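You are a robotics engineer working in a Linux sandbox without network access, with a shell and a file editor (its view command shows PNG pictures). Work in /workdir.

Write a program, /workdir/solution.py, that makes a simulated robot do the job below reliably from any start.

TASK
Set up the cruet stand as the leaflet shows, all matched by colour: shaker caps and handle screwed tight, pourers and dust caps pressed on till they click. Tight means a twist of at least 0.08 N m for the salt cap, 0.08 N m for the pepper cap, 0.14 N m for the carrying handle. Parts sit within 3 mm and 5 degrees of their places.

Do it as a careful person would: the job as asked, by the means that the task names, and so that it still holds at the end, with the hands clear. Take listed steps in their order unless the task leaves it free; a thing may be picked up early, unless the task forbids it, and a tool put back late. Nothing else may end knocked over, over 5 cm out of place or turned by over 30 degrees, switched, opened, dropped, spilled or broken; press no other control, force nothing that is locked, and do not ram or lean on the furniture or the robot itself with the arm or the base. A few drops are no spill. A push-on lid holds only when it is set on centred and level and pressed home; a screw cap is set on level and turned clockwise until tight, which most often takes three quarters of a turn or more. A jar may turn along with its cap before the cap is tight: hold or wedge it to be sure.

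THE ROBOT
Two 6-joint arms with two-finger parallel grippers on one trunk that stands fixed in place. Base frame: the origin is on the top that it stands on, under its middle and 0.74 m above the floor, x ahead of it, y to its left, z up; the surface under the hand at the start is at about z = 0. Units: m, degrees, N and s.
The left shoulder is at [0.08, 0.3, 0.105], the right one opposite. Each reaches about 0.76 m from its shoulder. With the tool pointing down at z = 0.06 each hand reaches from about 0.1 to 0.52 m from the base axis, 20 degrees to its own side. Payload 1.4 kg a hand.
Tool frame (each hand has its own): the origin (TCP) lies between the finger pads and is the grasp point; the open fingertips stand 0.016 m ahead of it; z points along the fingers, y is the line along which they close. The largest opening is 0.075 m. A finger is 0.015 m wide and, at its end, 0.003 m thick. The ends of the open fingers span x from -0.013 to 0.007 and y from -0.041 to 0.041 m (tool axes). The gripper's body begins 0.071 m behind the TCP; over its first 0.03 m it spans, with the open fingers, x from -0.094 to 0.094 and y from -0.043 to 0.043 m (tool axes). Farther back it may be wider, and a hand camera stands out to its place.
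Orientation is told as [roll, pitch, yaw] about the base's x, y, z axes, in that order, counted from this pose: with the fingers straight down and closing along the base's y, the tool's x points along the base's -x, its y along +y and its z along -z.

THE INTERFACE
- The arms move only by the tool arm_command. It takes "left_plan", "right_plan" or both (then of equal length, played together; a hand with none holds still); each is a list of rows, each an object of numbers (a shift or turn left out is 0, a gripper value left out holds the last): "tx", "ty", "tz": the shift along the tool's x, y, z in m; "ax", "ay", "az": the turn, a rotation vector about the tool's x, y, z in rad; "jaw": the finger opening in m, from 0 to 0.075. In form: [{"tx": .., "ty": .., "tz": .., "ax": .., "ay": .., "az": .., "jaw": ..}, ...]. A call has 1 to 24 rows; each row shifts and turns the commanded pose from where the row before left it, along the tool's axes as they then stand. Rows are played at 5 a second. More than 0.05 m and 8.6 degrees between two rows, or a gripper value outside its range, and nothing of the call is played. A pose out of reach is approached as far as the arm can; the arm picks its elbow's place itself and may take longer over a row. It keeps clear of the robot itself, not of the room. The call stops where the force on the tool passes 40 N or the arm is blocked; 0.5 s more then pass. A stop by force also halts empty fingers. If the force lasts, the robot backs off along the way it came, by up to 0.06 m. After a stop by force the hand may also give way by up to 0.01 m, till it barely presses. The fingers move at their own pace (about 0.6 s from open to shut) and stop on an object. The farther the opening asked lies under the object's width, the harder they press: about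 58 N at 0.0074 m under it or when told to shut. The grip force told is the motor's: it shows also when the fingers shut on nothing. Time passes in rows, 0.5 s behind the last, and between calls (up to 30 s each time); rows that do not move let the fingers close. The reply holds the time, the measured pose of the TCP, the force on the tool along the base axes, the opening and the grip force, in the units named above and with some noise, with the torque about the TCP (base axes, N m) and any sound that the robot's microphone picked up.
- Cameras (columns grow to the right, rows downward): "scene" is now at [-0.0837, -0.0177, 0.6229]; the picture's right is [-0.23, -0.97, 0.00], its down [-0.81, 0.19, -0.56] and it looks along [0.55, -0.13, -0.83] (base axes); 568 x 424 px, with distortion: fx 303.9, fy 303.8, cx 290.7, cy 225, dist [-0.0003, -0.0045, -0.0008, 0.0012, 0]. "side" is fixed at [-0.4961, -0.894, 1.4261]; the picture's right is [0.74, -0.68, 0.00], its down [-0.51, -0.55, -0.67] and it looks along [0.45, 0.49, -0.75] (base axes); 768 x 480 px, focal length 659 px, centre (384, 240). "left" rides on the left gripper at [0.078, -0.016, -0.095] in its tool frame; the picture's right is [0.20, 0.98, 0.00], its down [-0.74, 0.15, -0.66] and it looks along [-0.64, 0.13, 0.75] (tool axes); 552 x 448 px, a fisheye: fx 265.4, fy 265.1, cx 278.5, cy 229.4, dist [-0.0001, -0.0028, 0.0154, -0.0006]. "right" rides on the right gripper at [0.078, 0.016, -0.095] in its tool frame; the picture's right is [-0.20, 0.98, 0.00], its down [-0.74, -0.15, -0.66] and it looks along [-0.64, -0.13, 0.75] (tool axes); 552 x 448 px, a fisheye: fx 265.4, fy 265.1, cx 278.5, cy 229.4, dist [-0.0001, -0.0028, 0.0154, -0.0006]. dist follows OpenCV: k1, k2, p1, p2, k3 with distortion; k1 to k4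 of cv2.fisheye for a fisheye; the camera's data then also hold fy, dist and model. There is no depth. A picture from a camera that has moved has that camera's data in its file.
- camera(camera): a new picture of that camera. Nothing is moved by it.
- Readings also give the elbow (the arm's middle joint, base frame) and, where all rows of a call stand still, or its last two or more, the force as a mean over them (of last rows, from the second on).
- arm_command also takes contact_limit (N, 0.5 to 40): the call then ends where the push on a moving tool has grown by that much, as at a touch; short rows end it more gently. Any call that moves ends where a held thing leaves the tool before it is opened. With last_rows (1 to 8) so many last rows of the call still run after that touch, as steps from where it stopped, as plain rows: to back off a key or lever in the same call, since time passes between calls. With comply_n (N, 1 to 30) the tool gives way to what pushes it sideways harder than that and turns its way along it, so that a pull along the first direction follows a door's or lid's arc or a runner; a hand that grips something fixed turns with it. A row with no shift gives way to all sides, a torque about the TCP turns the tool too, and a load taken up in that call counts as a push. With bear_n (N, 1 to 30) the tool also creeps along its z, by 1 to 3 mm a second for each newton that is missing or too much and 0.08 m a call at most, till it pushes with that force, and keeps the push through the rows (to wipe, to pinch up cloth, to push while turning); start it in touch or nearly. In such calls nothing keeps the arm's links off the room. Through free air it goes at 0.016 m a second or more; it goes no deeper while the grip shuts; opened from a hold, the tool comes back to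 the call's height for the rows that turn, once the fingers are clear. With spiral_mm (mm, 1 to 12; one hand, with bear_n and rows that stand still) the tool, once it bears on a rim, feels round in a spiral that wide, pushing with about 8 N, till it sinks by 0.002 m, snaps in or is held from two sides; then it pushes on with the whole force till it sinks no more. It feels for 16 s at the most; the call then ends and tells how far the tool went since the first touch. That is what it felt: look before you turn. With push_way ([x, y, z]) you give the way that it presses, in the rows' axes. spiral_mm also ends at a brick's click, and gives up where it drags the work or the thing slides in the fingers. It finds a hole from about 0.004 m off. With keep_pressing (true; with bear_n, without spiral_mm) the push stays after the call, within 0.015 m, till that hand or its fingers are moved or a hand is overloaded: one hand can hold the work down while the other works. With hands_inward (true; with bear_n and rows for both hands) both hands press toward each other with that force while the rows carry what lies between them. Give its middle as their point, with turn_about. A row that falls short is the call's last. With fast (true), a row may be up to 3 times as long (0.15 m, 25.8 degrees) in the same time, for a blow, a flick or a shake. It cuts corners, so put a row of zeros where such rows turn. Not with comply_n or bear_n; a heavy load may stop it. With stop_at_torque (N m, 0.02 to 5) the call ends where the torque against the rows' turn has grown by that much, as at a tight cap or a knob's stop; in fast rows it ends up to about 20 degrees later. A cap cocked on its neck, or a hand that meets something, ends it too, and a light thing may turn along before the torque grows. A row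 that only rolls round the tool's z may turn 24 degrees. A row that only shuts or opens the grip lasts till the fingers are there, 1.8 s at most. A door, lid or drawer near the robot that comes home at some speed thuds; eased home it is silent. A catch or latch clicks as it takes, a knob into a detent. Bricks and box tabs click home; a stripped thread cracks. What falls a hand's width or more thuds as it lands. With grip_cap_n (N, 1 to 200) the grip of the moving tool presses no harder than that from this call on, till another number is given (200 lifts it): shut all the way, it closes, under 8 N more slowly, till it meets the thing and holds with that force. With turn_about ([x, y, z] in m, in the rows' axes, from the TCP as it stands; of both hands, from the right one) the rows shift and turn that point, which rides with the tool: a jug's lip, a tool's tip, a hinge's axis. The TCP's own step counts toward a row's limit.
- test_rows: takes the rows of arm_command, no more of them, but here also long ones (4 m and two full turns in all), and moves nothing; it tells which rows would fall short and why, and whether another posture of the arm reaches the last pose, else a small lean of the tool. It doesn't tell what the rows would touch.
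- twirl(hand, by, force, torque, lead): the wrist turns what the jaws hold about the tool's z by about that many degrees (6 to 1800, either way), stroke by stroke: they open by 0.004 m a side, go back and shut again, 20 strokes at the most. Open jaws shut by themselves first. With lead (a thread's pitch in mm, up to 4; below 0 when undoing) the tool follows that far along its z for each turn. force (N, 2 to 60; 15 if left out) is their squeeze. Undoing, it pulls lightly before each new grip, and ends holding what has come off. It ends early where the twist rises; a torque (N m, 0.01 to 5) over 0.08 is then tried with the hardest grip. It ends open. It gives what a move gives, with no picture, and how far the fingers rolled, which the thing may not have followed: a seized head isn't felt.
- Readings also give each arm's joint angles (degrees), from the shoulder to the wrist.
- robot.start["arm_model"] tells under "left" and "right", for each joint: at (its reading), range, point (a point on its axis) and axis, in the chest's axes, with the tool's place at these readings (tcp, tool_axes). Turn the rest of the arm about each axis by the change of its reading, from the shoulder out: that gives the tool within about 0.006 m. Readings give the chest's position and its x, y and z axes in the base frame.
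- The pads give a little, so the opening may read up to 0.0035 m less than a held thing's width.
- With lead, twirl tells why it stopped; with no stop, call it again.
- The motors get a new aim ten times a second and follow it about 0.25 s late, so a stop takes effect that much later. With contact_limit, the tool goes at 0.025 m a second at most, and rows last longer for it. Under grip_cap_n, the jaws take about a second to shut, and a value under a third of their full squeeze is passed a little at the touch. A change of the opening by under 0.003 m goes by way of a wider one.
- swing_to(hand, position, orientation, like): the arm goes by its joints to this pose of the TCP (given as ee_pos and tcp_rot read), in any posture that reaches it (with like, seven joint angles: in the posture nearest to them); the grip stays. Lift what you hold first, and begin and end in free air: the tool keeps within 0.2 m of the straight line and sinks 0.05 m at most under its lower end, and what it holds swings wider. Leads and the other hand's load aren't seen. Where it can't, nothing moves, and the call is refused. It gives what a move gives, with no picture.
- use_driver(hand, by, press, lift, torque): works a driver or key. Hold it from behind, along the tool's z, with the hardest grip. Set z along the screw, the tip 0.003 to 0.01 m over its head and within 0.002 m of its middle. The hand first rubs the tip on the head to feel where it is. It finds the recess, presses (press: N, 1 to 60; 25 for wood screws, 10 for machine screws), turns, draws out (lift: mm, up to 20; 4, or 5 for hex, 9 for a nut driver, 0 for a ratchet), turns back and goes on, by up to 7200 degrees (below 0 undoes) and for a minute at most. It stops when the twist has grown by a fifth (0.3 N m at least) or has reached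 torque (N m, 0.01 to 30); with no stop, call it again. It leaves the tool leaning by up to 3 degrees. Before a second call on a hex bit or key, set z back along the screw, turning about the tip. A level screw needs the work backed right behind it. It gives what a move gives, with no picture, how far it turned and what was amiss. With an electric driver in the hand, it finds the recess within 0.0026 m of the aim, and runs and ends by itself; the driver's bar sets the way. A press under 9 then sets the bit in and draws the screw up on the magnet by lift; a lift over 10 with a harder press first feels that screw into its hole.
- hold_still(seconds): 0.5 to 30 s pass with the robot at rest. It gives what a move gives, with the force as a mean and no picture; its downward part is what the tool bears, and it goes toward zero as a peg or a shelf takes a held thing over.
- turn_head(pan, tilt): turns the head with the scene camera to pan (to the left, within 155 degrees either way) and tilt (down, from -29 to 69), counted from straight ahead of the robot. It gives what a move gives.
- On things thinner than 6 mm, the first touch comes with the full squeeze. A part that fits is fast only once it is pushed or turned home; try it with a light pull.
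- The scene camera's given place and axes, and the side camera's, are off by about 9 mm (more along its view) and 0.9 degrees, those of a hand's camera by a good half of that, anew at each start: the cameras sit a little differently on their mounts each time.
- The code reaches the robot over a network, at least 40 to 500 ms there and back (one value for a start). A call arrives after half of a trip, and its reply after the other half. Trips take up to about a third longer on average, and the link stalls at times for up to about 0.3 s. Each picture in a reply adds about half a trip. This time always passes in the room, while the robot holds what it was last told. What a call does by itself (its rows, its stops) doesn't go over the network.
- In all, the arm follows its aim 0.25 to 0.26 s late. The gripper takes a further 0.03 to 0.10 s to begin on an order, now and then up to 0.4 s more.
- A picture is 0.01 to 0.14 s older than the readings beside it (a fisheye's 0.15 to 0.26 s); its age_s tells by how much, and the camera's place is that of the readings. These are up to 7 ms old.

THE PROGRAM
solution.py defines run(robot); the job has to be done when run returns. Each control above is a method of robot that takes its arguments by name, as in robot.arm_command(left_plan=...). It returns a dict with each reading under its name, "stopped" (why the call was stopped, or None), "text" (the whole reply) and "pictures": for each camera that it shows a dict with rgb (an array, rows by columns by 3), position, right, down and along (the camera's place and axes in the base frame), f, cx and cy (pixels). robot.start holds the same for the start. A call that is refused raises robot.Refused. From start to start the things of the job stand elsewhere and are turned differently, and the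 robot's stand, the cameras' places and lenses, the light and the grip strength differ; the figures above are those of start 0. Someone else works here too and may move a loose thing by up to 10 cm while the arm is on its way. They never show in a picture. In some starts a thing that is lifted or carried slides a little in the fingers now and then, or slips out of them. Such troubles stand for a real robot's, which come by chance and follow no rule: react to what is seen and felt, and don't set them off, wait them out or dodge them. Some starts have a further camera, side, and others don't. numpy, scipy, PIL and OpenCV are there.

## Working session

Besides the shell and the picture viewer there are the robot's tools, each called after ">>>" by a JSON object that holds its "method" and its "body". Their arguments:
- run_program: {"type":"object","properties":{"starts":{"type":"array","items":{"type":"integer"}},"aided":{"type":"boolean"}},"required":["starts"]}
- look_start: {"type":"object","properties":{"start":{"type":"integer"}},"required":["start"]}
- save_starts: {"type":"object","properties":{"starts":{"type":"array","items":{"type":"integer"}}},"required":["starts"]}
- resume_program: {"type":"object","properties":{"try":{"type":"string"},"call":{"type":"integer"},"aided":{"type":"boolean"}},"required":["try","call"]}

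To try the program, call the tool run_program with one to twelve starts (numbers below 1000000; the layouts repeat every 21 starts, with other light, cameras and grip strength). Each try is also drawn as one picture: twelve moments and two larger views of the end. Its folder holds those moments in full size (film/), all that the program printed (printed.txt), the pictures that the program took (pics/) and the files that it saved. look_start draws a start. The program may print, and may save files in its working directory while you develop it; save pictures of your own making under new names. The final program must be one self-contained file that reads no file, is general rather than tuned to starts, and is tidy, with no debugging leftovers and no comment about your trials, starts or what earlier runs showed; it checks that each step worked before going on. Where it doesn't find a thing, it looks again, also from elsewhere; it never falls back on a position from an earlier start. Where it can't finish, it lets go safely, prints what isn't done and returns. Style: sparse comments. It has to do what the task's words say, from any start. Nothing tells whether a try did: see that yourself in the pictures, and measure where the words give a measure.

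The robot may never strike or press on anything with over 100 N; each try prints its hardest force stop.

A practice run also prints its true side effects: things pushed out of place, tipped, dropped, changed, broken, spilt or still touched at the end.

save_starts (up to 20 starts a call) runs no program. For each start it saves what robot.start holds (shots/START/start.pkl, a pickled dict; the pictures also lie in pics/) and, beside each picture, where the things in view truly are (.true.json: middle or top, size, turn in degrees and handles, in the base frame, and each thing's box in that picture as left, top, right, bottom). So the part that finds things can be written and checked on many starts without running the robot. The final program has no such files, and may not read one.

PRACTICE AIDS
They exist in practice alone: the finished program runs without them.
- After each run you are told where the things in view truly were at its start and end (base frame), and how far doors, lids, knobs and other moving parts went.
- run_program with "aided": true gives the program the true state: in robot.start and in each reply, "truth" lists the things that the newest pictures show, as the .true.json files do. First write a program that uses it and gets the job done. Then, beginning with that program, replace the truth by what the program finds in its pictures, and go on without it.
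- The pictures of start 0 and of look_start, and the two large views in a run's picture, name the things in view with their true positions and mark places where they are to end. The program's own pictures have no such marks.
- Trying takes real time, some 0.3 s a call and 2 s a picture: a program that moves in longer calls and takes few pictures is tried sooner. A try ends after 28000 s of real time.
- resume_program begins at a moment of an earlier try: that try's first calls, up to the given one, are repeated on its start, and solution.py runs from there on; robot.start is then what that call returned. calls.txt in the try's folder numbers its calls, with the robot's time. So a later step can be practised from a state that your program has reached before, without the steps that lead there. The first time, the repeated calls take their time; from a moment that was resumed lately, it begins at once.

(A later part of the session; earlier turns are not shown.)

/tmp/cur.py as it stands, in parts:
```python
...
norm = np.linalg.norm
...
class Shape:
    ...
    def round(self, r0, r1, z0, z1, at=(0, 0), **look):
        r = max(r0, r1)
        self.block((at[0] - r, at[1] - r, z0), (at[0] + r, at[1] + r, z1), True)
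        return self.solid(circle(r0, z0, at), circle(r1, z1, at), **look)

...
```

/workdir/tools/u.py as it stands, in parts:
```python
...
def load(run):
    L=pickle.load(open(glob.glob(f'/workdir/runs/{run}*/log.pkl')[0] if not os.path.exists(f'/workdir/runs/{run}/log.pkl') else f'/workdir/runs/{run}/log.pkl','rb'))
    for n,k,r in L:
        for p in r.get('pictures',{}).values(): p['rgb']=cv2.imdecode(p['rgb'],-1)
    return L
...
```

>>> {"method": "run_program", "body": {"starts": [241,242,248,252,253,257,260,261,264,266], "aided": true}}

```text
start 241: the program ran to its end; ended at 2011 s after 1107 calls; force stops 0; side effects: none; picture: runs/025_start241/film.png
truly, at the start (base frame, m): oil cruet middle [0.422, 0.181, 0.071], turned 149.0 degrees; vinegar cruet middle [0.491, -0.225, 0.071], turned 149.0 degrees; salt shaker middle [0.347, 0.202, 0.047], turned -90.0 degrees; pepper shaker middle [0.348, -0.205, 0.047], turned -65.0 degrees; oil pourer middle [0.487, 0.269, 0.039], turned 118.0 degrees; oil dust cap middle [0.307, 0.282, 0.023], turned -90.0 degrees; vinegar pourer middle [0.413, -0.331, 0.039], turned -68.0 degrees; vinegar dust cap middle [0.307, -0.258, 0.023], turned -90.0 degrees; salt cap middle [0.285, 0.239, 0.02], turned -163.0 degrees; pepper cap middle [0.266, -0.079, 0.02], turned -92.0 degrees; carrying handle middle [0.244, -0.377, 0.113], turned 44.0 degrees; cruet base middle [0.407, 0.012, 0.032], turned -90.0 degrees; cruet board middle [0.367, 0.012, 0.019], turned -90.0 degrees; red striped towel middle [0.355, 0.632, 0.019], its own corners [[0.329, 0.719, 0.013], [0.264, 0.599, 0.001], [0.342, 0.523, 0.002], [0.528, 0.672, 0.002]], 31% lying open; cruet leaflet middle [0.653, 0.002,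 0.133], turned -92.0 degrees
truly, at the end (base frame, m): oil cruet middle [0.444, 0.07, 0.081], turned 178.0 degrees; vinegar cruet middle [0.443, -0.046, 0.081], turned -180.0 degrees; salt shaker middle [0.368, 0.071, 0.057], turned -94.0 degrees; pepper shaker middle [0.367, -0.045, 0.057], turned -94.0 degrees; oil pourer middle [0.444, 0.07, 0.153], turned 98.0 degrees; oil dust cap middle [0.444, 0.07, 0.177], turned -125.0 degrees; vinegar pourer middle [0.443, -0.046, 0.153], turned -30.0 degrees; vinegar dust cap middle [0.443, -0.046, 0.177], turned -62.0 degrees; salt cap middle [0.368, 0.071, 0.087], turned -14.0 degrees; pepper cap middle [0.367, -0.045, 0.087], turned 78.0 degrees; carrying handle middle [0.407, 0.012, 0.141], turned 93.0 degrees; red striped towel middle [0.355, 0.632, 0.019], its own corners [[0.329, 0.719, 0.013], [0.264, 0.599, 0.001], [0.342, 0.523, 0.002], [0.528, 0.672, 0.002]], 31% lying open; green napkin middle [0.099, 0.683, 0.02], its own corners [[0.121, 0.668, 0.001], [0.083, 0.563, 0.001], [0.146, 0.643, 0.011], [0.082, 0.827, 0.001]], 18% lying open
The cruet stand is set up. Twists felt: salt cap 0.60 N m, pepper cap 0.58 N m, carrying handle 0.49 N m.

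start 242: the program ran to its end; ended at 1960 s after 1114 calls; force stops 0; side effects: none; picture: runs/025_start242/film.png
truly, at the start (base frame, m): oil cruet middle [0.44, 0.173, 0.071], turned -142.0 degrees; vinegar cruet middle [0.414, -0.163, 0.071], turned 128.0 degrees; salt shaker middle [0.334, 0.167, 0.047], turned -180.0 degrees; pepper shaker middle [0.354, -0.236, 0.047], turned 0.0 degrees; oil pourer middle [0.484, 0.292, 0.039], turned -49.0 degrees; oil dust cap middle [0.301, 0.3, 0.023], turned -94.0 degrees; vinegar pourer middle [0.464, -0.325, 0.039], turned 22.0 degrees; vinegar dust cap middle [0.307, -0.258, 0.023], turned -90.0 degrees; salt cap middle [0.277, 0.209, 0.02], turned 39.0 degrees; pepper cap middle [0.172, -0.192, 0.008], turned -15.0 degrees; carrying handle middle [0.097, -0.443, 0.007], turned -85.0 degrees; cruet base middle [0.407, 0.012, 0.032], turned -90.0 degrees; cruet board middle [0.367, 0.012, 0.019], turned -90.0 degrees; red striped towel middle [0.355, 0.632, 0.019], its own corners [[0.329, 0.719, 0.013], [0.264, 0.599, 0.001], [0.342, 0.523, 0.002], [0.528, 0.672, 0.002]], 31% lying open; cruet leaflet middle [0.657, 0.012, 0.133], turned -90.0 degrees
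truly, at the end (base frame, m): oil cruet middle [0.444, 0.07, 0.081], turned -91.0 degrees; vinegar cruet middle [0.443, -0.045, 0.081], turned 89.0 degrees; salt shaker middle [0.368, 0.07, 0.057], turned -93.0 degrees; pepper shaker middle [0.367, -0.046, 0.057], turned 86.0 degrees; oil pourer middle [0.444, 0.07, 0.153], turned -71.0 degrees; oil dust cap middle [0.444, 0.07, 0.177], turned -145.0 degrees; vinegar pourer middle [0.443, -0.045, 0.153], turned 52.0 degrees; vinegar dust cap middle [0.443, -0.045, 0.177], turned -72.0 degrees; salt cap middle [0.368, 0.07, 0.087], turned -172.0 degrees; pepper cap middle [0.367, -0.046, 0.087], turned 163.0 degrees; carrying handle middle [0.408, 0.012, 0.141], turned 134.0 degrees; red striped towel middle [0.355, 0.632, 0.019], its own corners [[0.329, 0.719, 0.013], [0.264, 0.599, 0.001], [0.342, 0.523, 0.002], [0.528, 0.672, 0.002]], 31% lying open
salt shaker: the salt shaker is not seen where it should be
The cruet stand is set up. Twists felt: salt cap 0.43 N m, pepper cap 0.42 N m, carrying handle 0.69 N m.

start 248: the program ran to its end; ended at 1908 s after 1054 calls; force stops 0; side effects: none; picture: runs/025_start248/film.png
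truly, at the start (base frame, m): oil cruet middle [0.418, 0.256, 0.071], turned 99.0 degrees; vinegar cruet middle [0.457, -0.102, 0.071], turned 163.0 degrees; salt shaker middle [0.386, 0.325, 0.047], turned -62.0 degrees; pepper shaker middle [0.379, -0.047, 0.047], turned -76.0 degrees; oil pourer middle [0.488, 0.38, 0.039], turned 132.0 degrees; oil dust cap middle [0.325, 0.349, 0.023], turned 135.0 degrees; vinegar pourer middle [0.427, -0.173, 0.041], turned -90.0 degrees; vinegar dust cap middle [0.31, -0.188, 0.023], turned 136.0 degrees; salt cap middle [0.277, 0.307, 0.02], turned -59.0 degrees; pepper cap middle [0.173, -0.098, 0.008], turned 159.0 degrees; carrying handle middle [0.162, -0.211, 0.101], turned 174.0 degrees; cruet board middle [0.367, 0.112, 0.019], turned -90.0 degrees; cruet base middle [0.407, 0.112, 0.032], turned -90.0 degrees; cruet leaflet middle [0.661, 0.112, 0.133], turned -89.0 degrees; red striped towel middle [0.355, 0.732, 0.019], its own corners [[0.329, 0.819, 0.013], [0.264, 0.699, 0.001], [0.342, 0.623, 0.002], [0.528, 0.772, 0.002]], 31% lying open
truly, at the end (base frame, m): oil cruet middle [0.443, 0.17, 0.081], turned 89.0 degrees; vinegar cruet middle [0.443, 0.055, 0.081], turned -180.0 degrees; salt shaker middle [0.368, 0.171, 0.057], turned 177.0 degrees; pepper shaker middle [0.367, 0.055, 0.057], turned -4.0 degrees; oil pourer middle [0.443, 0.17, 0.153], turned 100.0 degrees; oil dust cap middle [0.443, 0.17, 0.177], turned 105.0 degrees; vinegar pourer middle [0.443, 0.055, 0.153], turned -34.0 degrees; vinegar dust cap middle [0.443, 0.055, 0.177], turned 164.0 degrees; salt cap middle [0.368, 0.171, 0.087], turned 99.0 degrees; pepper cap middle [0.367, 0.055, 0.087], turned 102.0 degrees; carrying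 handle middle [0.407, 0.113, 0.141], turned -134.0 degrees; cruet base middle [0.407, 0.113, 0.032], turned -90.0 degrees; cruet board middle [0.367, 0.112, 0.019], turned -90.0 degrees
pepper shaker: the pepper shaker is not seen where it should be
pepper cap: the pepper cap is not seen where it should be
The cruet stand is set up. Twists felt: salt cap 0.42 N m, pepper cap 0.36 N m, carrying handle 0.67 N m.

start 252: the program ran to its end; ended at 2120 s after 1097 calls; force stops 0; side effects: none; picture: runs/025_start252/film.png
truly, at the start (base frame, m): oil cruet middle [0.49, 0.109, 0.071], turned 72.0 degrees; vinegar cruet middle [0.438, -0.201, 0.071], turned 30.0 degrees; salt shaker middle [0.361, 0.124, 0.047], turned -57.0 degrees; pepper shaker middle [0.396, -0.271, 0.047], turned 63.0 degrees; oil pourer middle [0.484, 0.285, 0.039], turned -79.0 degrees; oil dust cap middle [0.313, 0.208, 0.023], turned 167.0 degrees; vinegar pourer middle [0.484, -0.353, 0.039], turned -62.0 degrees; vinegar dust cap middle [0.324, -0.286, 0.023], turned 16.0 degrees; salt cap middle [0.225, 0.16, 0.02], turned -128.0 degrees; pepper cap middle [0.244, -0.252, 0.02], turned -33.0 degrees; carrying handle middle [0.244, -0.463, 0.113], turned -2.0 degrees; cruet base middle [0.407, -0.038, 0.032], turned -90.0 degrees; cruet board middle [0.367, -0.038, 0.019], turned -90.0 degrees; red striped towel middle [0.355, 0.582, 0.019], its own corners [[0.329, 0.669, 0.013], [0.264, 0.549, 0.001], [0.342, 0.473, 0.002], [0.528, 0.622, 0.002]], 31% lying open; cruet leaflet middle [0.661, -0.004, 0.133], turned -91.0 degrees
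truly, at the end (base frame, m): oil cruet middle [0.444, 0.02, 0.081], turned 89.0 degrees; vinegar cruet middle [0.442, -0.095, 0.081], turned -1.0 degrees; salt shaker middle [0.368, 0.022, 0.057], turned -4.0 degrees; pepper shaker middle [0.367, -0.094, 0.057], turned -4.0 degrees; oil pourer middle [0.444, 0.021, 0.153], turned -105.0 degrees; oil dust cap middle [0.444, 0.021, 0.177], turned 140.0 degrees; vinegar pourer middle [0.442, -0.095, 0.153], turned -25.0 degrees; vinegar dust cap middle [0.442, -0.095, 0.177], turned 43.0 degrees; salt cap middle [0.368, 0.022, 0.087], turned 50.0 degrees; pepper cap middle [0.367, -0.094, 0.087], turned 167.0 degrees; carrying handle middle [0.407, -0.037, 0.141], turned 100.0 degrees; red striped towel middle [0.355, 0.582, 0.019], its own corners [[0.329, 0.669, 0.013], [0.264, 0.549, 0.001], [0.342, 0.473, 0.002], [0.528, 0.622, 0.002]], 31% lying open; green napkin middle [0.099, 0.633, 0.02], its own corners [[0.121, 0.618, 0.001], [0.083, 0.513, 0.001], [0.146, 0.593, 0.011], [0.082, 0.777, 0.001]], 18% lying open
carrying handle: the carrying handle cannot be set down as it is held
The cruet stand is set up. Twists felt: salt cap 0.34 N m, pepper cap 0.50 N m, carrying handle 0.51 N m.

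start 253: the program ran to its end; ended at 2004 s after 1036 calls; force stops 0; side effects: none; picture: runs/025_start253/film.png
truly, at the start (base frame, m): oil cruet middle [0.483, 0.202, 0.071], turned 119.0 degrees; vinegar cruet middle [0.406, -0.176, 0.071], turned -86.0 degrees; salt shaker middle [0.387, 0.241, 0.047], turned -164.0 degrees; pepper shaker middle [0.343, -0.202, 0.047], turned -177.0 degrees; oil pourer middle [0.473, 0.316, 0.039], turned 88.0 degrees; oil dust cap middle [0.292, 0.317, 0.023], turned -115.0 degrees; vinegar pourer middle [0.468, -0.302, 0.039], turned -3.0 degrees; vinegar dust cap middle [0.294, -0.295, 0.023], turned 83.0 degrees; salt cap middle [0.243, 0.221, 0.02], turned 9.0 degrees; pepper cap middle [0.262, -0.227, 0.02], turned 23.0 degrees; carrying handle middle [0.25, -0.378, 0.113], turned -55.0 degrees; cruet base middle [0.407, 0.012, 0.032], turned -90.0 degrees; cruet board middle [0.367, 0.012, 0.019], turned -90.0 degrees; cruet leaflet middle [0.653, 0.06, 0.133], turned -88.0 degrees; red striped towel middle [0.355, 0.632, 0.019], its own corners [[0.329, 0.719, 0.013], [0.264, 0.599, 0.001], [0.342, 0.523, 0.002], [0.528, 0.672, 0.002]], 31% lying open
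truly, at the end (base frame, m): oil cruet middle [0.443, 0.07, 0.081], turned 90.0 degrees; vinegar cruet middle [0.442, -0.045, 0.081], turned -90.0 degrees; salt shaker middle [0.367, 0.071, 0.057], turned 176.0 degrees; pepper shaker middle [0.367, -0.045, 0.057], turned 176.0 degrees; oil pourer middle [0.443, 0.07, 0.153], turned 59.0 degrees; oil dust cap middle [0.443, 0.07, 0.177], turned -144.0 degrees; vinegar pourer middle [0.442, -0.045, 0.153], turned 38.0 degrees; vinegar dust cap middle [0.442, -0.045, 0.177], turned 137.0 degrees; salt cap middle [0.367, 0.071, 0.087], turned -151.0 degrees; pepper cap middle [0.367, -0.045, 0.087], turned -172.0 degrees; carrying handle middle [0.407, 0.013, 0.141], turned 31.0 degrees; red striped towel middle [0.355, 0.632, 0.019], its own corners [[0.329, 0.719, 0.013], [0.264, 0.599, 0.001], [0.342, 0.523, 0.002], [0.528, 0.672, 0.002]], 31% lying open; green napkin middle [0.099, 0.683, 0.02], its own corners [[0.121, 0.668, 0.001], [0.083, 0.563, 0.001], [0.146, 0.643, 0.011], [0.082, 0.827, 0.001]], 18% lying open
oil dust cap: the oil dust cap is not seen where it should be
The cruet stand is set up. Twists felt: salt cap 0.36 N m, pepper cap 0.68 N m, carrying handle 0.81 N m.

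start 257: the program ran to its end; ended at 1837 s after 1024 calls; force stops 0; side effects: none; picture: runs/025_start257/film.png
truly, at the start (base frame, m): oil cruet middle [0.475, 0.121, 0.071], turned 58.0 degrees; vinegar cruet middle [0.472, -0.258, 0.071], turned 19.0 degrees; salt shaker middle [0.327, 0.183, 0.047], turned -22.0 degrees; pepper shaker middle [0.348, -0.184, 0.047], turned 126.0 degrees; oil pourer middle [0.401, 0.286, 0.039], turned 6.0 degrees; oil dust cap middle [0.309, 0.291, 0.023], turned -179.0 degrees; vinegar pourer middle [0.395, -0.274, 0.039], turned -170.0 degrees; vinegar dust cap middle [0.298, -0.323, 0.023], turned 101.0 degrees; salt cap middle [0.181, 0.093, 0.008], turned 25.0 degrees; pepper cap middle [0.264, -0.242, 0.02], turned -64.0 degrees; carrying handle middle [0.156, -0.421, 0.101], turned -130.0 degrees; cruet base middle [0.407, -0.038, 0.032], turned -90.0 degrees; cruet board middle [0.367, -0.038, 0.019], turned -90.0 degrees; red striped towel middle [0.355, 0.582, 0.019], its own corners [[0.329, 0.669, 0.013], [0.264, 0.549, 0.001], [0.342, 0.473, 0.002], [0.528, 0.622, 0.002]], 31% lying open; cruet leaflet middle [0.657, -0.038, 0.133], turned -90.0 degrees
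truly, at the end (base frame, m): oil cruet middle [0.443, 0.021, 0.081], turned 88.0 degrees; vinegar cruet middle [0.442, -0.095, 0.081], turned 0.0 degrees; salt shaker middle [0.367, 0.021, 0.057], turned -4.0 degrees; pepper shaker middle [0.367, -0.095, 0.057], turned 86.0 degrees; oil pourer middle [0.443, 0.021, 0.153], turned -17.0 degrees; oil dust cap middle [0.443, 0.021, 0.177], turned 138.0 degrees; vinegar pourer middle [0.442, -0.095, 0.153], turned -146.0 degrees; vinegar dust cap middle [0.442, -0.095, 0.177], turned 153.0 degrees; salt cap middle [0.367, 0.021, 0.087], turned -164.0 degrees; pepper cap middle [0.367, -0.095, 0.087], turned 105.0 degrees; carrying handle middle [0.407, -0.037, 0.141], turned -62.0 degrees; red striped towel middle [0.355, 0.582, 0.019], its own corners [[0.329, 0.669, 0.013], [0.264, 0.549, 0.001], [0.342, 0.473, 0.002], [0.528, 0.622, 0.002]], 31% lying open; green napkin middle [0.099, 0.633, 0.02], its own corners [[0.121, 0.618, 0.001], [0.083, 0.513, 0.001], [0.146, 0.593, 0.011], [0.082, 0.777, 0.001]], 18% lying open
REFUSED swing_to it found no way there; nothing moved
The cruet stand is set up. Twists felt: salt cap 0.33 N m, pepper cap 0.36 N m, carrying handle 0.58 N m.

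start 260: the program ran to its end; ended at 1852 s after 1008 calls; force stops 0; side effects: none; picture: runs/025_start260/film.png
truly, at the start (base frame, m): oil cruet middle [0.408, 0.147, 0.071], turned -136.0 degrees; vinegar cruet middle [0.435, -0.273, 0.071], turned -29.0 degrees; salt shaker middle [0.332, 0.178, 0.047], turned 56.0 degrees; pepper shaker middle [0.329, -0.219, 0.047], turned 99.0 degrees; oil pourer middle [0.49, 0.197, 0.039], turned -67.0 degrees; oil dust cap middle [0.307, 0.232, 0.023], turned -90.0 degrees; vinegar pourer middle [0.405, -0.411, 0.039], turned -100.0 degrees; vinegar dust cap middle [0.285, -0.35, 0.023], turned -57.0 degrees; salt cap middle [0.261, 0.164, 0.02], turned 0.0 degrees; pepper cap middle [0.252, -0.264, 0.02], turned -17.0 degrees; carrying handle middle [0.196, -0.476, 0.101], turned 108.0 degrees; cruet base middle [0.407, -0.038, 0.032], turned -90.0 degrees; cruet board middle [0.367, -0.038, 0.019], turned -90.0 degrees; red striped towel middle [0.355, 0.582, 0.019], its own corners [[0.329, 0.669, 0.013], [0.264, 0.549, 0.001], [0.342, 0.473, 0.002], [0.528, 0.622, 0.002]], 31% lying open; cruet leaflet middle [0.657, -0.038, 0.133], turned -90.0 degrees
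truly, at the end (base frame, m): oil cruet middle [0.443, 0.021, 0.081], turned -92.0 degrees; vinegar cruet middle [0.442, -0.095, 0.081], turned 0.0 degrees; salt shaker middle [0.367, 0.021, 0.057], turned 86.0 degrees; pepper shaker middle [0.367, -0.095, 0.057], turned 86.0 degrees; oil pourer middle [0.443, 0.021, 0.153], turned -86.0 degrees; oil dust cap middle [0.443, 0.021, 0.177], turned -112.0 degrees; vinegar pourer middle [0.442, -0.095, 0.153], turned -50.0 degrees; vinegar dust cap middle [0.442, -0.095, 0.177], turned -28.0 degrees; salt cap middle [0.367, 0.021, 0.087], turned 144.0 degrees; pepper cap middle [0.367, -0.095, 0.087], turned 174.0 degrees; carrying handle middle [0.407, -0.037, 0.141], turned -138.0 degrees; red striped towel middle [0.355, 0.582, 0.019], its own corners [[0.329, 0.669, 0.013], [0.264, 0.549, 0.001], [0.342, 0.473, 0.002], [0.528, 0.622, 0.002]], 31% lying open; green napkin middle [0.099, 0.633, 0.02], its own corners [[0.121, 0.618, 0.001], [0.083, 0.513, 0.001], [0.146, 0.593, 0.011], [0.082, 0.777, 0.001]], 18% lying open
The cruet stand is set up. Twists felt: salt cap 0.52 N m, pepper cap 0.45 N m, carrying handle 0.66 N m.

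start 261: the program ran to its end; ended at 1920 s after 1076 calls; force stops 0; side effects: none; picture: runs/025_start261/film.png
truly, at the start (base frame, m): oil cruet middle [0.409, 0.23, 0.071], turned -85.0 degrees; vinegar cruet middle [0.42, -0.156, 0.071], turned -61.0 degrees; salt shaker middle [0.348, 0.226, 0.047], turned -157.0 degrees; pepper shaker middle [0.347, -0.178, 0.047], turned -90.0 degrees; oil pourer middle [0.478, 0.259, 0.039], turned -2.0 degrees; oil dust cap middle [0.272, 0.249, 0.023], turned -49.0 degrees; vinegar pourer middle [0.461, -0.228, 0.039], turned 81.0 degrees; vinegar dust cap middle [0.318, -0.329, 0.023], turned 2.0 degrees; salt cap middle [0.24, 0.15, 0.02], turned -125.0 degrees; pepper cap middle [0.223, -0.208, 0.02], turned -54.0 degrees; carrying handle middle [0.245, -0.402, 0.113], turned 13.0 degrees; cruet base middle [0.407, 0.012, 0.032], turned -90.0 degrees; cruet board middle [0.367, 0.012, 0.019], turned -90.0 degrees; cruet leaflet middle [0.651, 0.061, 0.133], turned -90.0 degrees; red striped towel middle [0.355, 0.632, 0.019], its own corners [[0.329, 0.719, 0.013], [0.264, 0.599, 0.001], [0.342, 0.523, 0.002], [0.528, 0.672, 0.002]], 31% lying open
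truly, at the end (base frame, m): oil cruet middle [0.444, 0.07, 0.081], turned -91.0 degrees; vinegar cruet middle [0.443, -0.046, 0.081], turned -91.0 degrees; salt shaker middle [0.368, 0.07, 0.057], turned 176.0 degrees; pepper shaker middle [0.367, -0.046, 0.057], turned -94.0 degrees; oil pourer middle [0.444, 0.07, 0.153], turned -37.0 degrees; oil dust cap middle [0.444, 0.07, 0.177], turned -85.0 degrees; vinegar pourer middle [0.443, -0.046, 0.153], turned 101.0 degrees; vinegar dust cap middle [0.443, -0.046, 0.177], turned 56.0 degrees; salt cap middle [0.368, 0.07, 0.087], turned 90.0 degrees; pepper cap middle [0.367, -0.046, 0.087], turned 130.0 degrees; carrying handle middle [0.407, 0.012, 0.141], turned 106.0 degrees; red striped towel middle [0.355, 0.632, 0.019], its own corners [[0.329, 0.719, 0.013], [0.264, 0.599, 0.001], [0.342, 0.523, 0.002], [0.528, 0.672, 0.002]], 31% lying open; green napkin middle [0.099, 0.683, 0.02], its own corners [[0.121, 0.668, 0.001], [0.083, 0.563, 0.001], [0.146, 0.643, 0.011], [0.082, 0.827, 0.001]], 18% lying open
The cruet stand is set up. Twists felt: salt cap 0.65 N m, pepper cap 0.44 N m, carrying handle 0.45 N m.

start 264: the program ran to its end; ended at 2100 s after 1084 calls; force stops 0; side effects: none; picture: runs/025_start264/film.png
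truly, at the start (base frame, m): oil cruet middle [0.409, 0.17, 0.071], turned 124.0 degrees; vinegar cruet middle [0.433, -0.192, 0.071], turned -112.0 degrees; salt shaker middle [0.331, 0.164, 0.047], turned -113.0 degrees; pepper shaker middle [0.327, -0.138, 0.047], turned -97.0 degrees; oil pourer middle [0.391, 0.243, 0.039], turned 48.0 degrees; oil dust cap middle [0.292, 0.241, 0.023], turned 94.0 degrees; vinegar pourer middle [0.437, -0.335, 0.039], turned -77.0 degrees; vinegar dust cap middle [0.285, -0.258, 0.023], turned -118.0 degrees; salt cap middle [0.18, 0.2, 0.008], turned 142.0 degrees; pepper cap middle [0.208, -0.193, 0.02], turned -28.0 degrees; carrying handle middle [0.231, -0.388, 0.113], turned 175.0 degrees; cruet base middle [0.407, 0.012, 0.032], turned -90.0 degrees; cruet board middle [0.367, 0.012, 0.019], turned -90.0 degrees; red striped towel middle [0.355, 0.632, 0.019], its own corners [[0.329, 0.719, 0.013], [0.264, 0.599, 0.001], [0.342, 0.523, 0.002], [0.528, 0.672, 0.002]], 31% lying open; cruet leaflet middle [0.657, 0.012, 0.133], turned -90.0 degrees
truly, at the end (base frame, m): oil cruet middle [0.444, 0.071, 0.081], turned 179.0 degrees; vinegar cruet middle [0.442, -0.045, 0.081], turned -91.0 degrees; salt shaker middle [0.368, 0.071, 0.057], turned -94.0 degrees; pepper shaker middle [0.367, -0.045, 0.057], turned 176.0 degrees; oil pourer middle [0.444, 0.071, 0.153], turned 33.0 degrees; oil dust cap middle [0.444, 0.071, 0.177], turned 60.0 degrees; vinegar pourer middle [0.442, -0.045, 0.153], turned -49.0 degrees; vinegar dust cap middle [0.442, -0.045, 0.177], turned -72.0 degrees; salt cap middle [0.368, 0.071, 0.087], turned -48.0 degrees; pepper cap middle [0.367, -0.045, 0.087], turned 180.0 degrees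; carrying handle middle [0.407, 0.013, 0.141], turned -91.0 degrees; red striped towel middle [0.355, 0.632, 0.019], its own corners [[0.329, 0.719, 0.013], [0.264, 0.599, 0.001], [0.342, 0.523, 0.002], [0.528, 0.672, 0.002]], 31% lying open
pepper shaker: the pepper shaker is not seen where it should be
The cruet stand is set up. Twists felt: salt cap 0.54 N m, pepper cap 0.45 N m, carrying handle 0.48 N m.

start 266: the program ran to its end; ended at 2008 s after 1088 calls; force stops 0; side effects: none; picture: runs/025_start266/film.png
truly, at the start (base frame, m): oil cruet middle [0.419, 0.154, 0.071], turned 110.0 degrees; vinegar cruet middle [0.485, -0.202, 0.071], turned -179.0 degrees; salt shaker middle [0.347, 0.202, 0.047], turned -90.0 degrees; pepper shaker middle [0.37, -0.164, 0.047], turned 44.0 degrees; oil pourer middle [0.427, 0.255, 0.039], turned -77.0 degrees; oil dust cap middle [0.302, 0.266, 0.023], turned 117.0 degrees; vinegar pourer middle [0.439, -0.31, 0.039], turned 9.0 degrees; vinegar dust cap middle [0.329, -0.328, 0.023], turned 160.0 degrees; salt cap middle [0.182, 0.175, 0.008], turned 149.0 degrees; pepper cap middle [0.241, -0.121, 0.02], turned -122.0 degrees; carrying handle middle [0.192, -0.348, 0.101], turned 47.0 degrees; cruet base middle [0.407, 0.012, 0.032], turned -90.0 degrees; cruet board middle [0.367, 0.012, 0.019], turned -90.0 degrees; red striped towel middle [0.355, 0.632, 0.019], its own corners [[0.329, 0.719, 0.013], [0.264, 0.599, 0.001], [0.342, 0.523, 0.002], [0.528, 0.672, 0.002]], 31% lying open; cruet leaflet middle [0.657, 0.012, 0.133], turned -90.0 degrees
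truly, at the end (base frame, m): oil cruet middle [0.444, 0.071, 0.081], turned 89.0 degrees; vinegar cruet middle [0.443, -0.045, 0.081], turned 179.0 degrees; salt shaker middle [0.368, 0.071, 0.057], turned 86.0 degrees; pepper shaker middle [0.367, -0.045, 0.057], turned -4.0 degrees; oil pourer middle [0.444, 0.071, 0.153], turned -64.0 degrees; oil dust cap middle [0.444, 0.071, 0.177], turned 94.0 degrees; vinegar pourer middle [0.443, -0.045, 0.153], turned 54.0 degrees; vinegar dust cap middle [0.443, -0.045, 0.177], turned -143.0 degrees; salt cap middle [0.368, 0.071, 0.087], turned -68.0 degrees; pepper cap middle [0.367, -0.045, 0.087], turned 27.0 degrees; carrying handle middle [0.408, 0.013, 0.141], turned 95.0 degrees; red striped towel middle [0.355, 0.632, 0.019], its own corners [[0.329, 0.719, 0.013], [0.264, 0.599, 0.001], [0.342, 0.523, 0.002], [0.528, 0.672, 0.002]], 31% lying open; green napkin middle [0.099, 0.683, 0.02], its own corners [[0.121, 0.668, 0.001], [0.083, 0.563, 0.001], [0.146, 0.643, 0.011], [0.082, 0.827, 0.001]], 18% lying open
The cruet stand is set up. Twists felt: salt cap 0.66 N m, pepper cap 0.44 N m, carrying handle 0.54 N m.
```

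```bash
cd /workdir; cp old/final_024.py solution.py; for n in 242 248 252 253 264; do echo "== $n"; grep -B7 "TROUBLE" runs/025_start$n/trace.txt | cut -c1-170; done
```

```text
== 242
[27 65s] examined oct*2 vct*2 ssr*1 psr*2 opr*2 vpr*2 scp*1 pcp*3 odcp*2 vdcp*3 che*18 cpu19
[28 68s] == salt shaker 
[28 68s] pick left 10 34.0 
[32 74s]       guess salt shaker 0.59 
[32 74s]       sees salt shaker [(np.float64(0.58), np.float64(0.73), np.float64(1.0)), (np.float64(0.64), np.float64(0.87), np.float64(0.93))] 
[35 77s]       guess salt shaker 0.06 
[35 77s]       sees salt shaker [(np.float64(0.06), np.float64(0.21), np.float64(1.0))] 
[35 77s] TROUBLE the salt shaker is not seen where it should be 
== 248
[79 152s] DONE | est [-0.3  0.8 -0.9] t0.4 y-89.8 true [-1.  0.  0.] t0 y-90
[79 152s] == pepper shaker 
[79 152s] pick left 20 34.0 
[84 164s]       guess pepper shaker 0.41 
[84 164s]       sees pepper shaker [(np.float64(0.33), np.float64(0.71), np.float64(1.0)), (np.float64(0.55), np.float64(0.75), np.float64(1.0))] 
[87 167s]       guess pepper shaker 0.26 
[87 167s]       sees pepper shaker [(np.float64(0.27), np.float64(0.68), np.float64(1.0))] 
[87 167s] TROUBLE the pepper shaker is not seen where it should be 
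--
[283 511s] pick left 30 8.0 
[287 519s]       guess pepper cap 0.61 
[287 519s]       sees pepper cap [(np.float64(0.6), np.float64(0.61), np.float64(1.0)), (np.float64(0.76), np.float64(0.63), np.float64(1.0))] 
[290 522s]       guess pepper cap 0.57 
[290 522s]       sees pepper cap [(np.float64(0.6), np.float64(0.44), np.float64(0.96))] 
[292 526s]       guess pepper cap 0.39 
[292 526s]       sees pepper cap [(np.float64(0.41), np.float64(0.28), np.float64(0.83))] 
[292 526s] TROUBLE the pepper cap is not seen where it should be 
== 252
[748 1380s] width 7.2 7.8 
[751 1383s]       guess carrying handle 0.55 
[751 1383s]       guess carrying handle 0.59 
[751 1383s]       guess carrying handle 0.49 
[751 1383s]       guess carrying handle 0.44 
[751 1383s]       sees carrying handle [(np.float64(0.62), np.float64(0.69), np.float64(0.38))] 
[751 1383s]    hold changed [ 2.  -0.2 -4.4] 1.0 
[751 1383s] TROUBLE the carrying handle cannot be set down as it is held 
== 253
[613 1147s] == oil dust cap 
[613 1147s] pick left 30 11.0 
[617 1158s]       guess oil dust cap 0.67 
[617 1158s]       sees oil dust cap [(np.float64(0.69), np.float64(1.0), np.float64(1.0)), (np.float64(0.82), np.float64(1.0), np.float64(1.0))] 
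[621 1163s]       guess oil dust cap 0.04 
[621 1163s]    POOR VIEW 0 0.42 
[621 1163s]       sees oil dust cap [(np.float64(0.04), np.float64(0.0), np.float64(1.0))] 
[621 1163s] TROUBLE the oil dust cap is not seen where it should be 
== 264
[63 129s]       sees salt shaker [(np.float64(0.67), np.float64(0.75), np.float64(0.76)), (np.float64(0.66), np.float64(0.92), np.float64(0.67))] 
[63 129s] released | est [ 0.1 -0.3 -1.1] t0.6 y0.1 true [0. 0. 0.] t0 y1
[63 129s] DONE | est [ 0.1 -0.3 -1.1] t0.6 y0.1 true [0. 0. 0.] t0 y1
[63 129s] == pepper shaker 
[63 129s] pick right 10 34.0 
[67 140s]       guess pepper shaker 0.07 
[67 140s]       sees pepper shaker [(np.float64(0.05), np.float64(0.01), np.float64(1.0)), (np.float64(0.11), np.float64(0.02), np.float64(0.81))] 
[67 140s] TROUBLE the pepper shaker is not seen where it should be 
```

```bash
cd /workdir/tools; python3 - <<'E'
import pickle,numpy as np
for n,name,a,b in ((242,'salt shaker',28,36),(253,'oil dust cap',613,622),(264,'pepper shaker',55,68),(248,'pepper shaker',79,88),(248,'pepper cap',283,293)):
    L=pickle.load(open(f'/workdir/runs/025_start{n}/log.pkl','rb')); last=None; out=[]
    for i in range(a,b):
        for t in L[i][2].get('truth',[]):
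            if t['name']==name and (last is None or np.linalg.norm(np.subtract(t['centre'],last))>.002): out.append((i,np.round(t['centre'],3).tolist(),t.get('tilt'))); last=t['centre']
    print(n,name,out)
E
cd ..; awk -F'[][ ]' '$2>=735 && $2<=850' runs/025_start252/trace.txt | grep -vE "guess|  try |handle \[" | sed 's/np.float64//g' | cut -c1-160 | head -50; for n in 241 242 248 252 253 257 260 261 264 266; do echo $n downs $(grep -c "\] down" runs/025_start$n/trace.txt) poor $(grep -c "POOR" runs/025_start$n/trace.txt) texts: $(grep TEXT runs/025_start$n/trace.txt | sed 's/.*TEXT//' | sed 's/[0-9.]\+/N/g' | cut -c1-60 | sort | uniq -c | sort -rn | head -5 | tr -s ' ' | tr '\n' ';'); done
```

```text
242 salt shaker [(28, [0.334, 0.167, 0.047], 0), (34, [0.261, 0.111, 0.047], 0)]
253 oil dust cap [(613, [0.292, 0.317, 0.023], 0), (620, [0.374, 0.366, 0.023], 0)]
264 pepper shaker [(55, [0.269, -0.071, 0.047], 0)]
248 pepper shaker [(79, [0.379, -0.047, 0.047], 0)]
248 pepper cap [(283, [0.173, -0.098, 0.008], 0)]
[737 1354s]       sees vinegar dust cap [((0.66), (1.0), (1.0)), ((0.7), (1.0), (1.0))] 
[737 1354s] released | est [-0.5 -0.3  0.2] t0.1 y-22.2 true [ 0.  0. -0.] t0 y68
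[737 1354s] DONE | est [-0.5 -0.3  0.2] t0.1 y-22.2 true [ 0.  0. -0.] t0 y68
[737 1354s] == carrying handle 
[737 1354s] pick right 70 85.0 
[747 1377s] reach miss [ 0.6 -0.3 -1.2] 
[748 1380s] width 7.2 7.8 
[751 1383s]    hold changed [ 2.  -0.2 -4.4] 1.0 
[751 1383s] TROUBLE the carrying handle cannot be set down as it is held 
[754 1385s]    hold changed [ 0.5  0.2 -1.4] 1.1 
[762 1410s] base 0.86 
[762 1410s] examined oct*1 vct*1 ssr*1 psr*1 opr*0 vpr*1 scp*1 pcp*0 odcp*0 vdcp*1 che:20 cpu124
[765 1417s] examined oct*1 vct*1 ssr*1 psr*1 opr*0 vpr*1 scp*1 pcp*0 odcp*0 vdcp*1 che*1 cpu126
[766 1420s] == carrying handle 
[766 1420s] pick right 80 100.0 
[774 1438s] reach miss [-0.3 -2.6 -0.7] 
[775 1440s] width 7.2 7.8 
[777 1442s]    hold changed [ 0.5 -0.3 -2.2] 0.8 
[780 1451s]    hold changed [-0.8  0.3  2. ] 1.4 
[782 1451s]       sees base [((0.76), (0.93), (0.45))] 
[787 1462s]    hold changed [ 0.2 -0.  -0.3] 0.6 
[793 1474s]    hold changed [0.2 0.1 0.1] 0.3 
[793 1474s] entry miss [ 1.5 -1.5] tilt 0.4 yaw 0.0 h 8.4 | est [ 0.2 -1.8 20.4] t1.3 y90.0 true [-1. -2. 20.] t1 y-170
[802 1492s]    hold changed [-0.3  0.  -0.1] 0.2 
[802 1492s] entry miss [ 0.9 -0.1] tilt 0.2 yaw -0.0 h 13.1 | est [-0.6 -1.2 25.1] t2.0 y90.0 true [-1. -2. 25.] t2 y-170
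[803 1496s] in 8 | est [0.9 0.2 4.6] t1.0 y90.2 true [0. 0. 4.] t0 y-170
[806 1498s]    hold changed [ 0.3 -0.  -0.1] 0.2 
[806 1498s] down | est [0.5 0.5 4.5] t0.3 y90.3 true [0. 0. 4.] t0 y-170
[807 1502s] turn 25 lag 0.4 M 0.1 w 7.2 | est [ 0.  -0.   4.5] t0.0 y90.3 true [0. 0. 4.] t0 y169
[813 1508s] released | est [ 0.4 -0.1  4.2] t0.1 y62.9 true [0. 0. 4.] t0 y169
[813 1508s] stroke right 80 105.0 90 
[820 1525s] reach miss [-1.6 -0.4  1.7] 
[821 1528s] width 7.0 7.8 
[822 1532s] turn 60 lag 0.1 M 0.1 w 7.2 | est [ 0.5 -0.1  4.1] t0.1 y62.9 true [0. 0. 4.] t0 y111
[823 1535s] turn 90 lag 0.6 M 0.1 w 7.2 | est [ 0.5 -0.1  4.1] t0.1 y62.9 true [0. 0. 4.] t0 y83
[828 1540s] stroke done False by 90.0 followed 69.7 total 69.7 | est [ 0.3 -0.2  3.8] t0.2 y-6.8 true [0. 0. 4.] t0 y83
[828 1540s] stroke right 80 105.0 90 
[834 1556s] reach miss [-3.2 -1.2  1. ] 
[835 1559s] width 7.2 7.8 
[836 1563s] turn 60 lag 0.3 M 0.1 w 7.2 | est [-0.2 -0.1  3.9] t0.3 y-6.9 true [0. 0. 4.] t0 y24
[837 1565s] turn 90 lag 0.4 M 0.1 w 7.2 | est [-0.2 -0.1  3.9] t0.3 y-6.9 true [0. 0. 4.] t0 y-5
[842 1570s] stroke done False by 90.1 followed 87.2 total 156.9 | est [-0.5  0.4  4.6] t0.3 y-94.0 true [0. 0. 4.] t0 y-5
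[842 1570s] stroke right 80 105.0 90 
[849 1586s] reach miss [-2.1 -0.8  1.2] 
[850 1589s] width 7.2 7.8 
241 downs 14 poor 0 texts: 4 snap ;
242 downs 11 poor 3 texts: 4 snap ;
248 downs 11 poor 2 texts: 4 snap ;
252 downs 11 poor 0 texts: 4 snap ;
253 downs 11 poor 2 texts: 4 snap ;
257 downs 11 poor 0 texts: 4 snap ;
260 downs 11 poor 1 texts: 4 snap ;
261 downs 11 poor 0 texts: 4 snap ;
264 downs 11 poor 1 texts: 4 snap ;
266 downs 11 poor 2 texts: 4 snap ;
```

```bash
cd /workdir
cmp solution.py old/final_024.py && cmp solution.py runs/024_start233/solution.py && echo "same file as in the counted batch"
```

```text
same file as in the counted batch
```

```bash
cd /workdir && cmp solution.py old/final_024.py && echo same && wc solution.py && python3 tools/lint.py; ls runs | tail -5
```

```text
same
  2217  13424 109377 solution.py
once: []
globals once: []
attrs never read: set()
undefined: set()
025_start257
025_start260
025_start261
025_start264
025_start266
```

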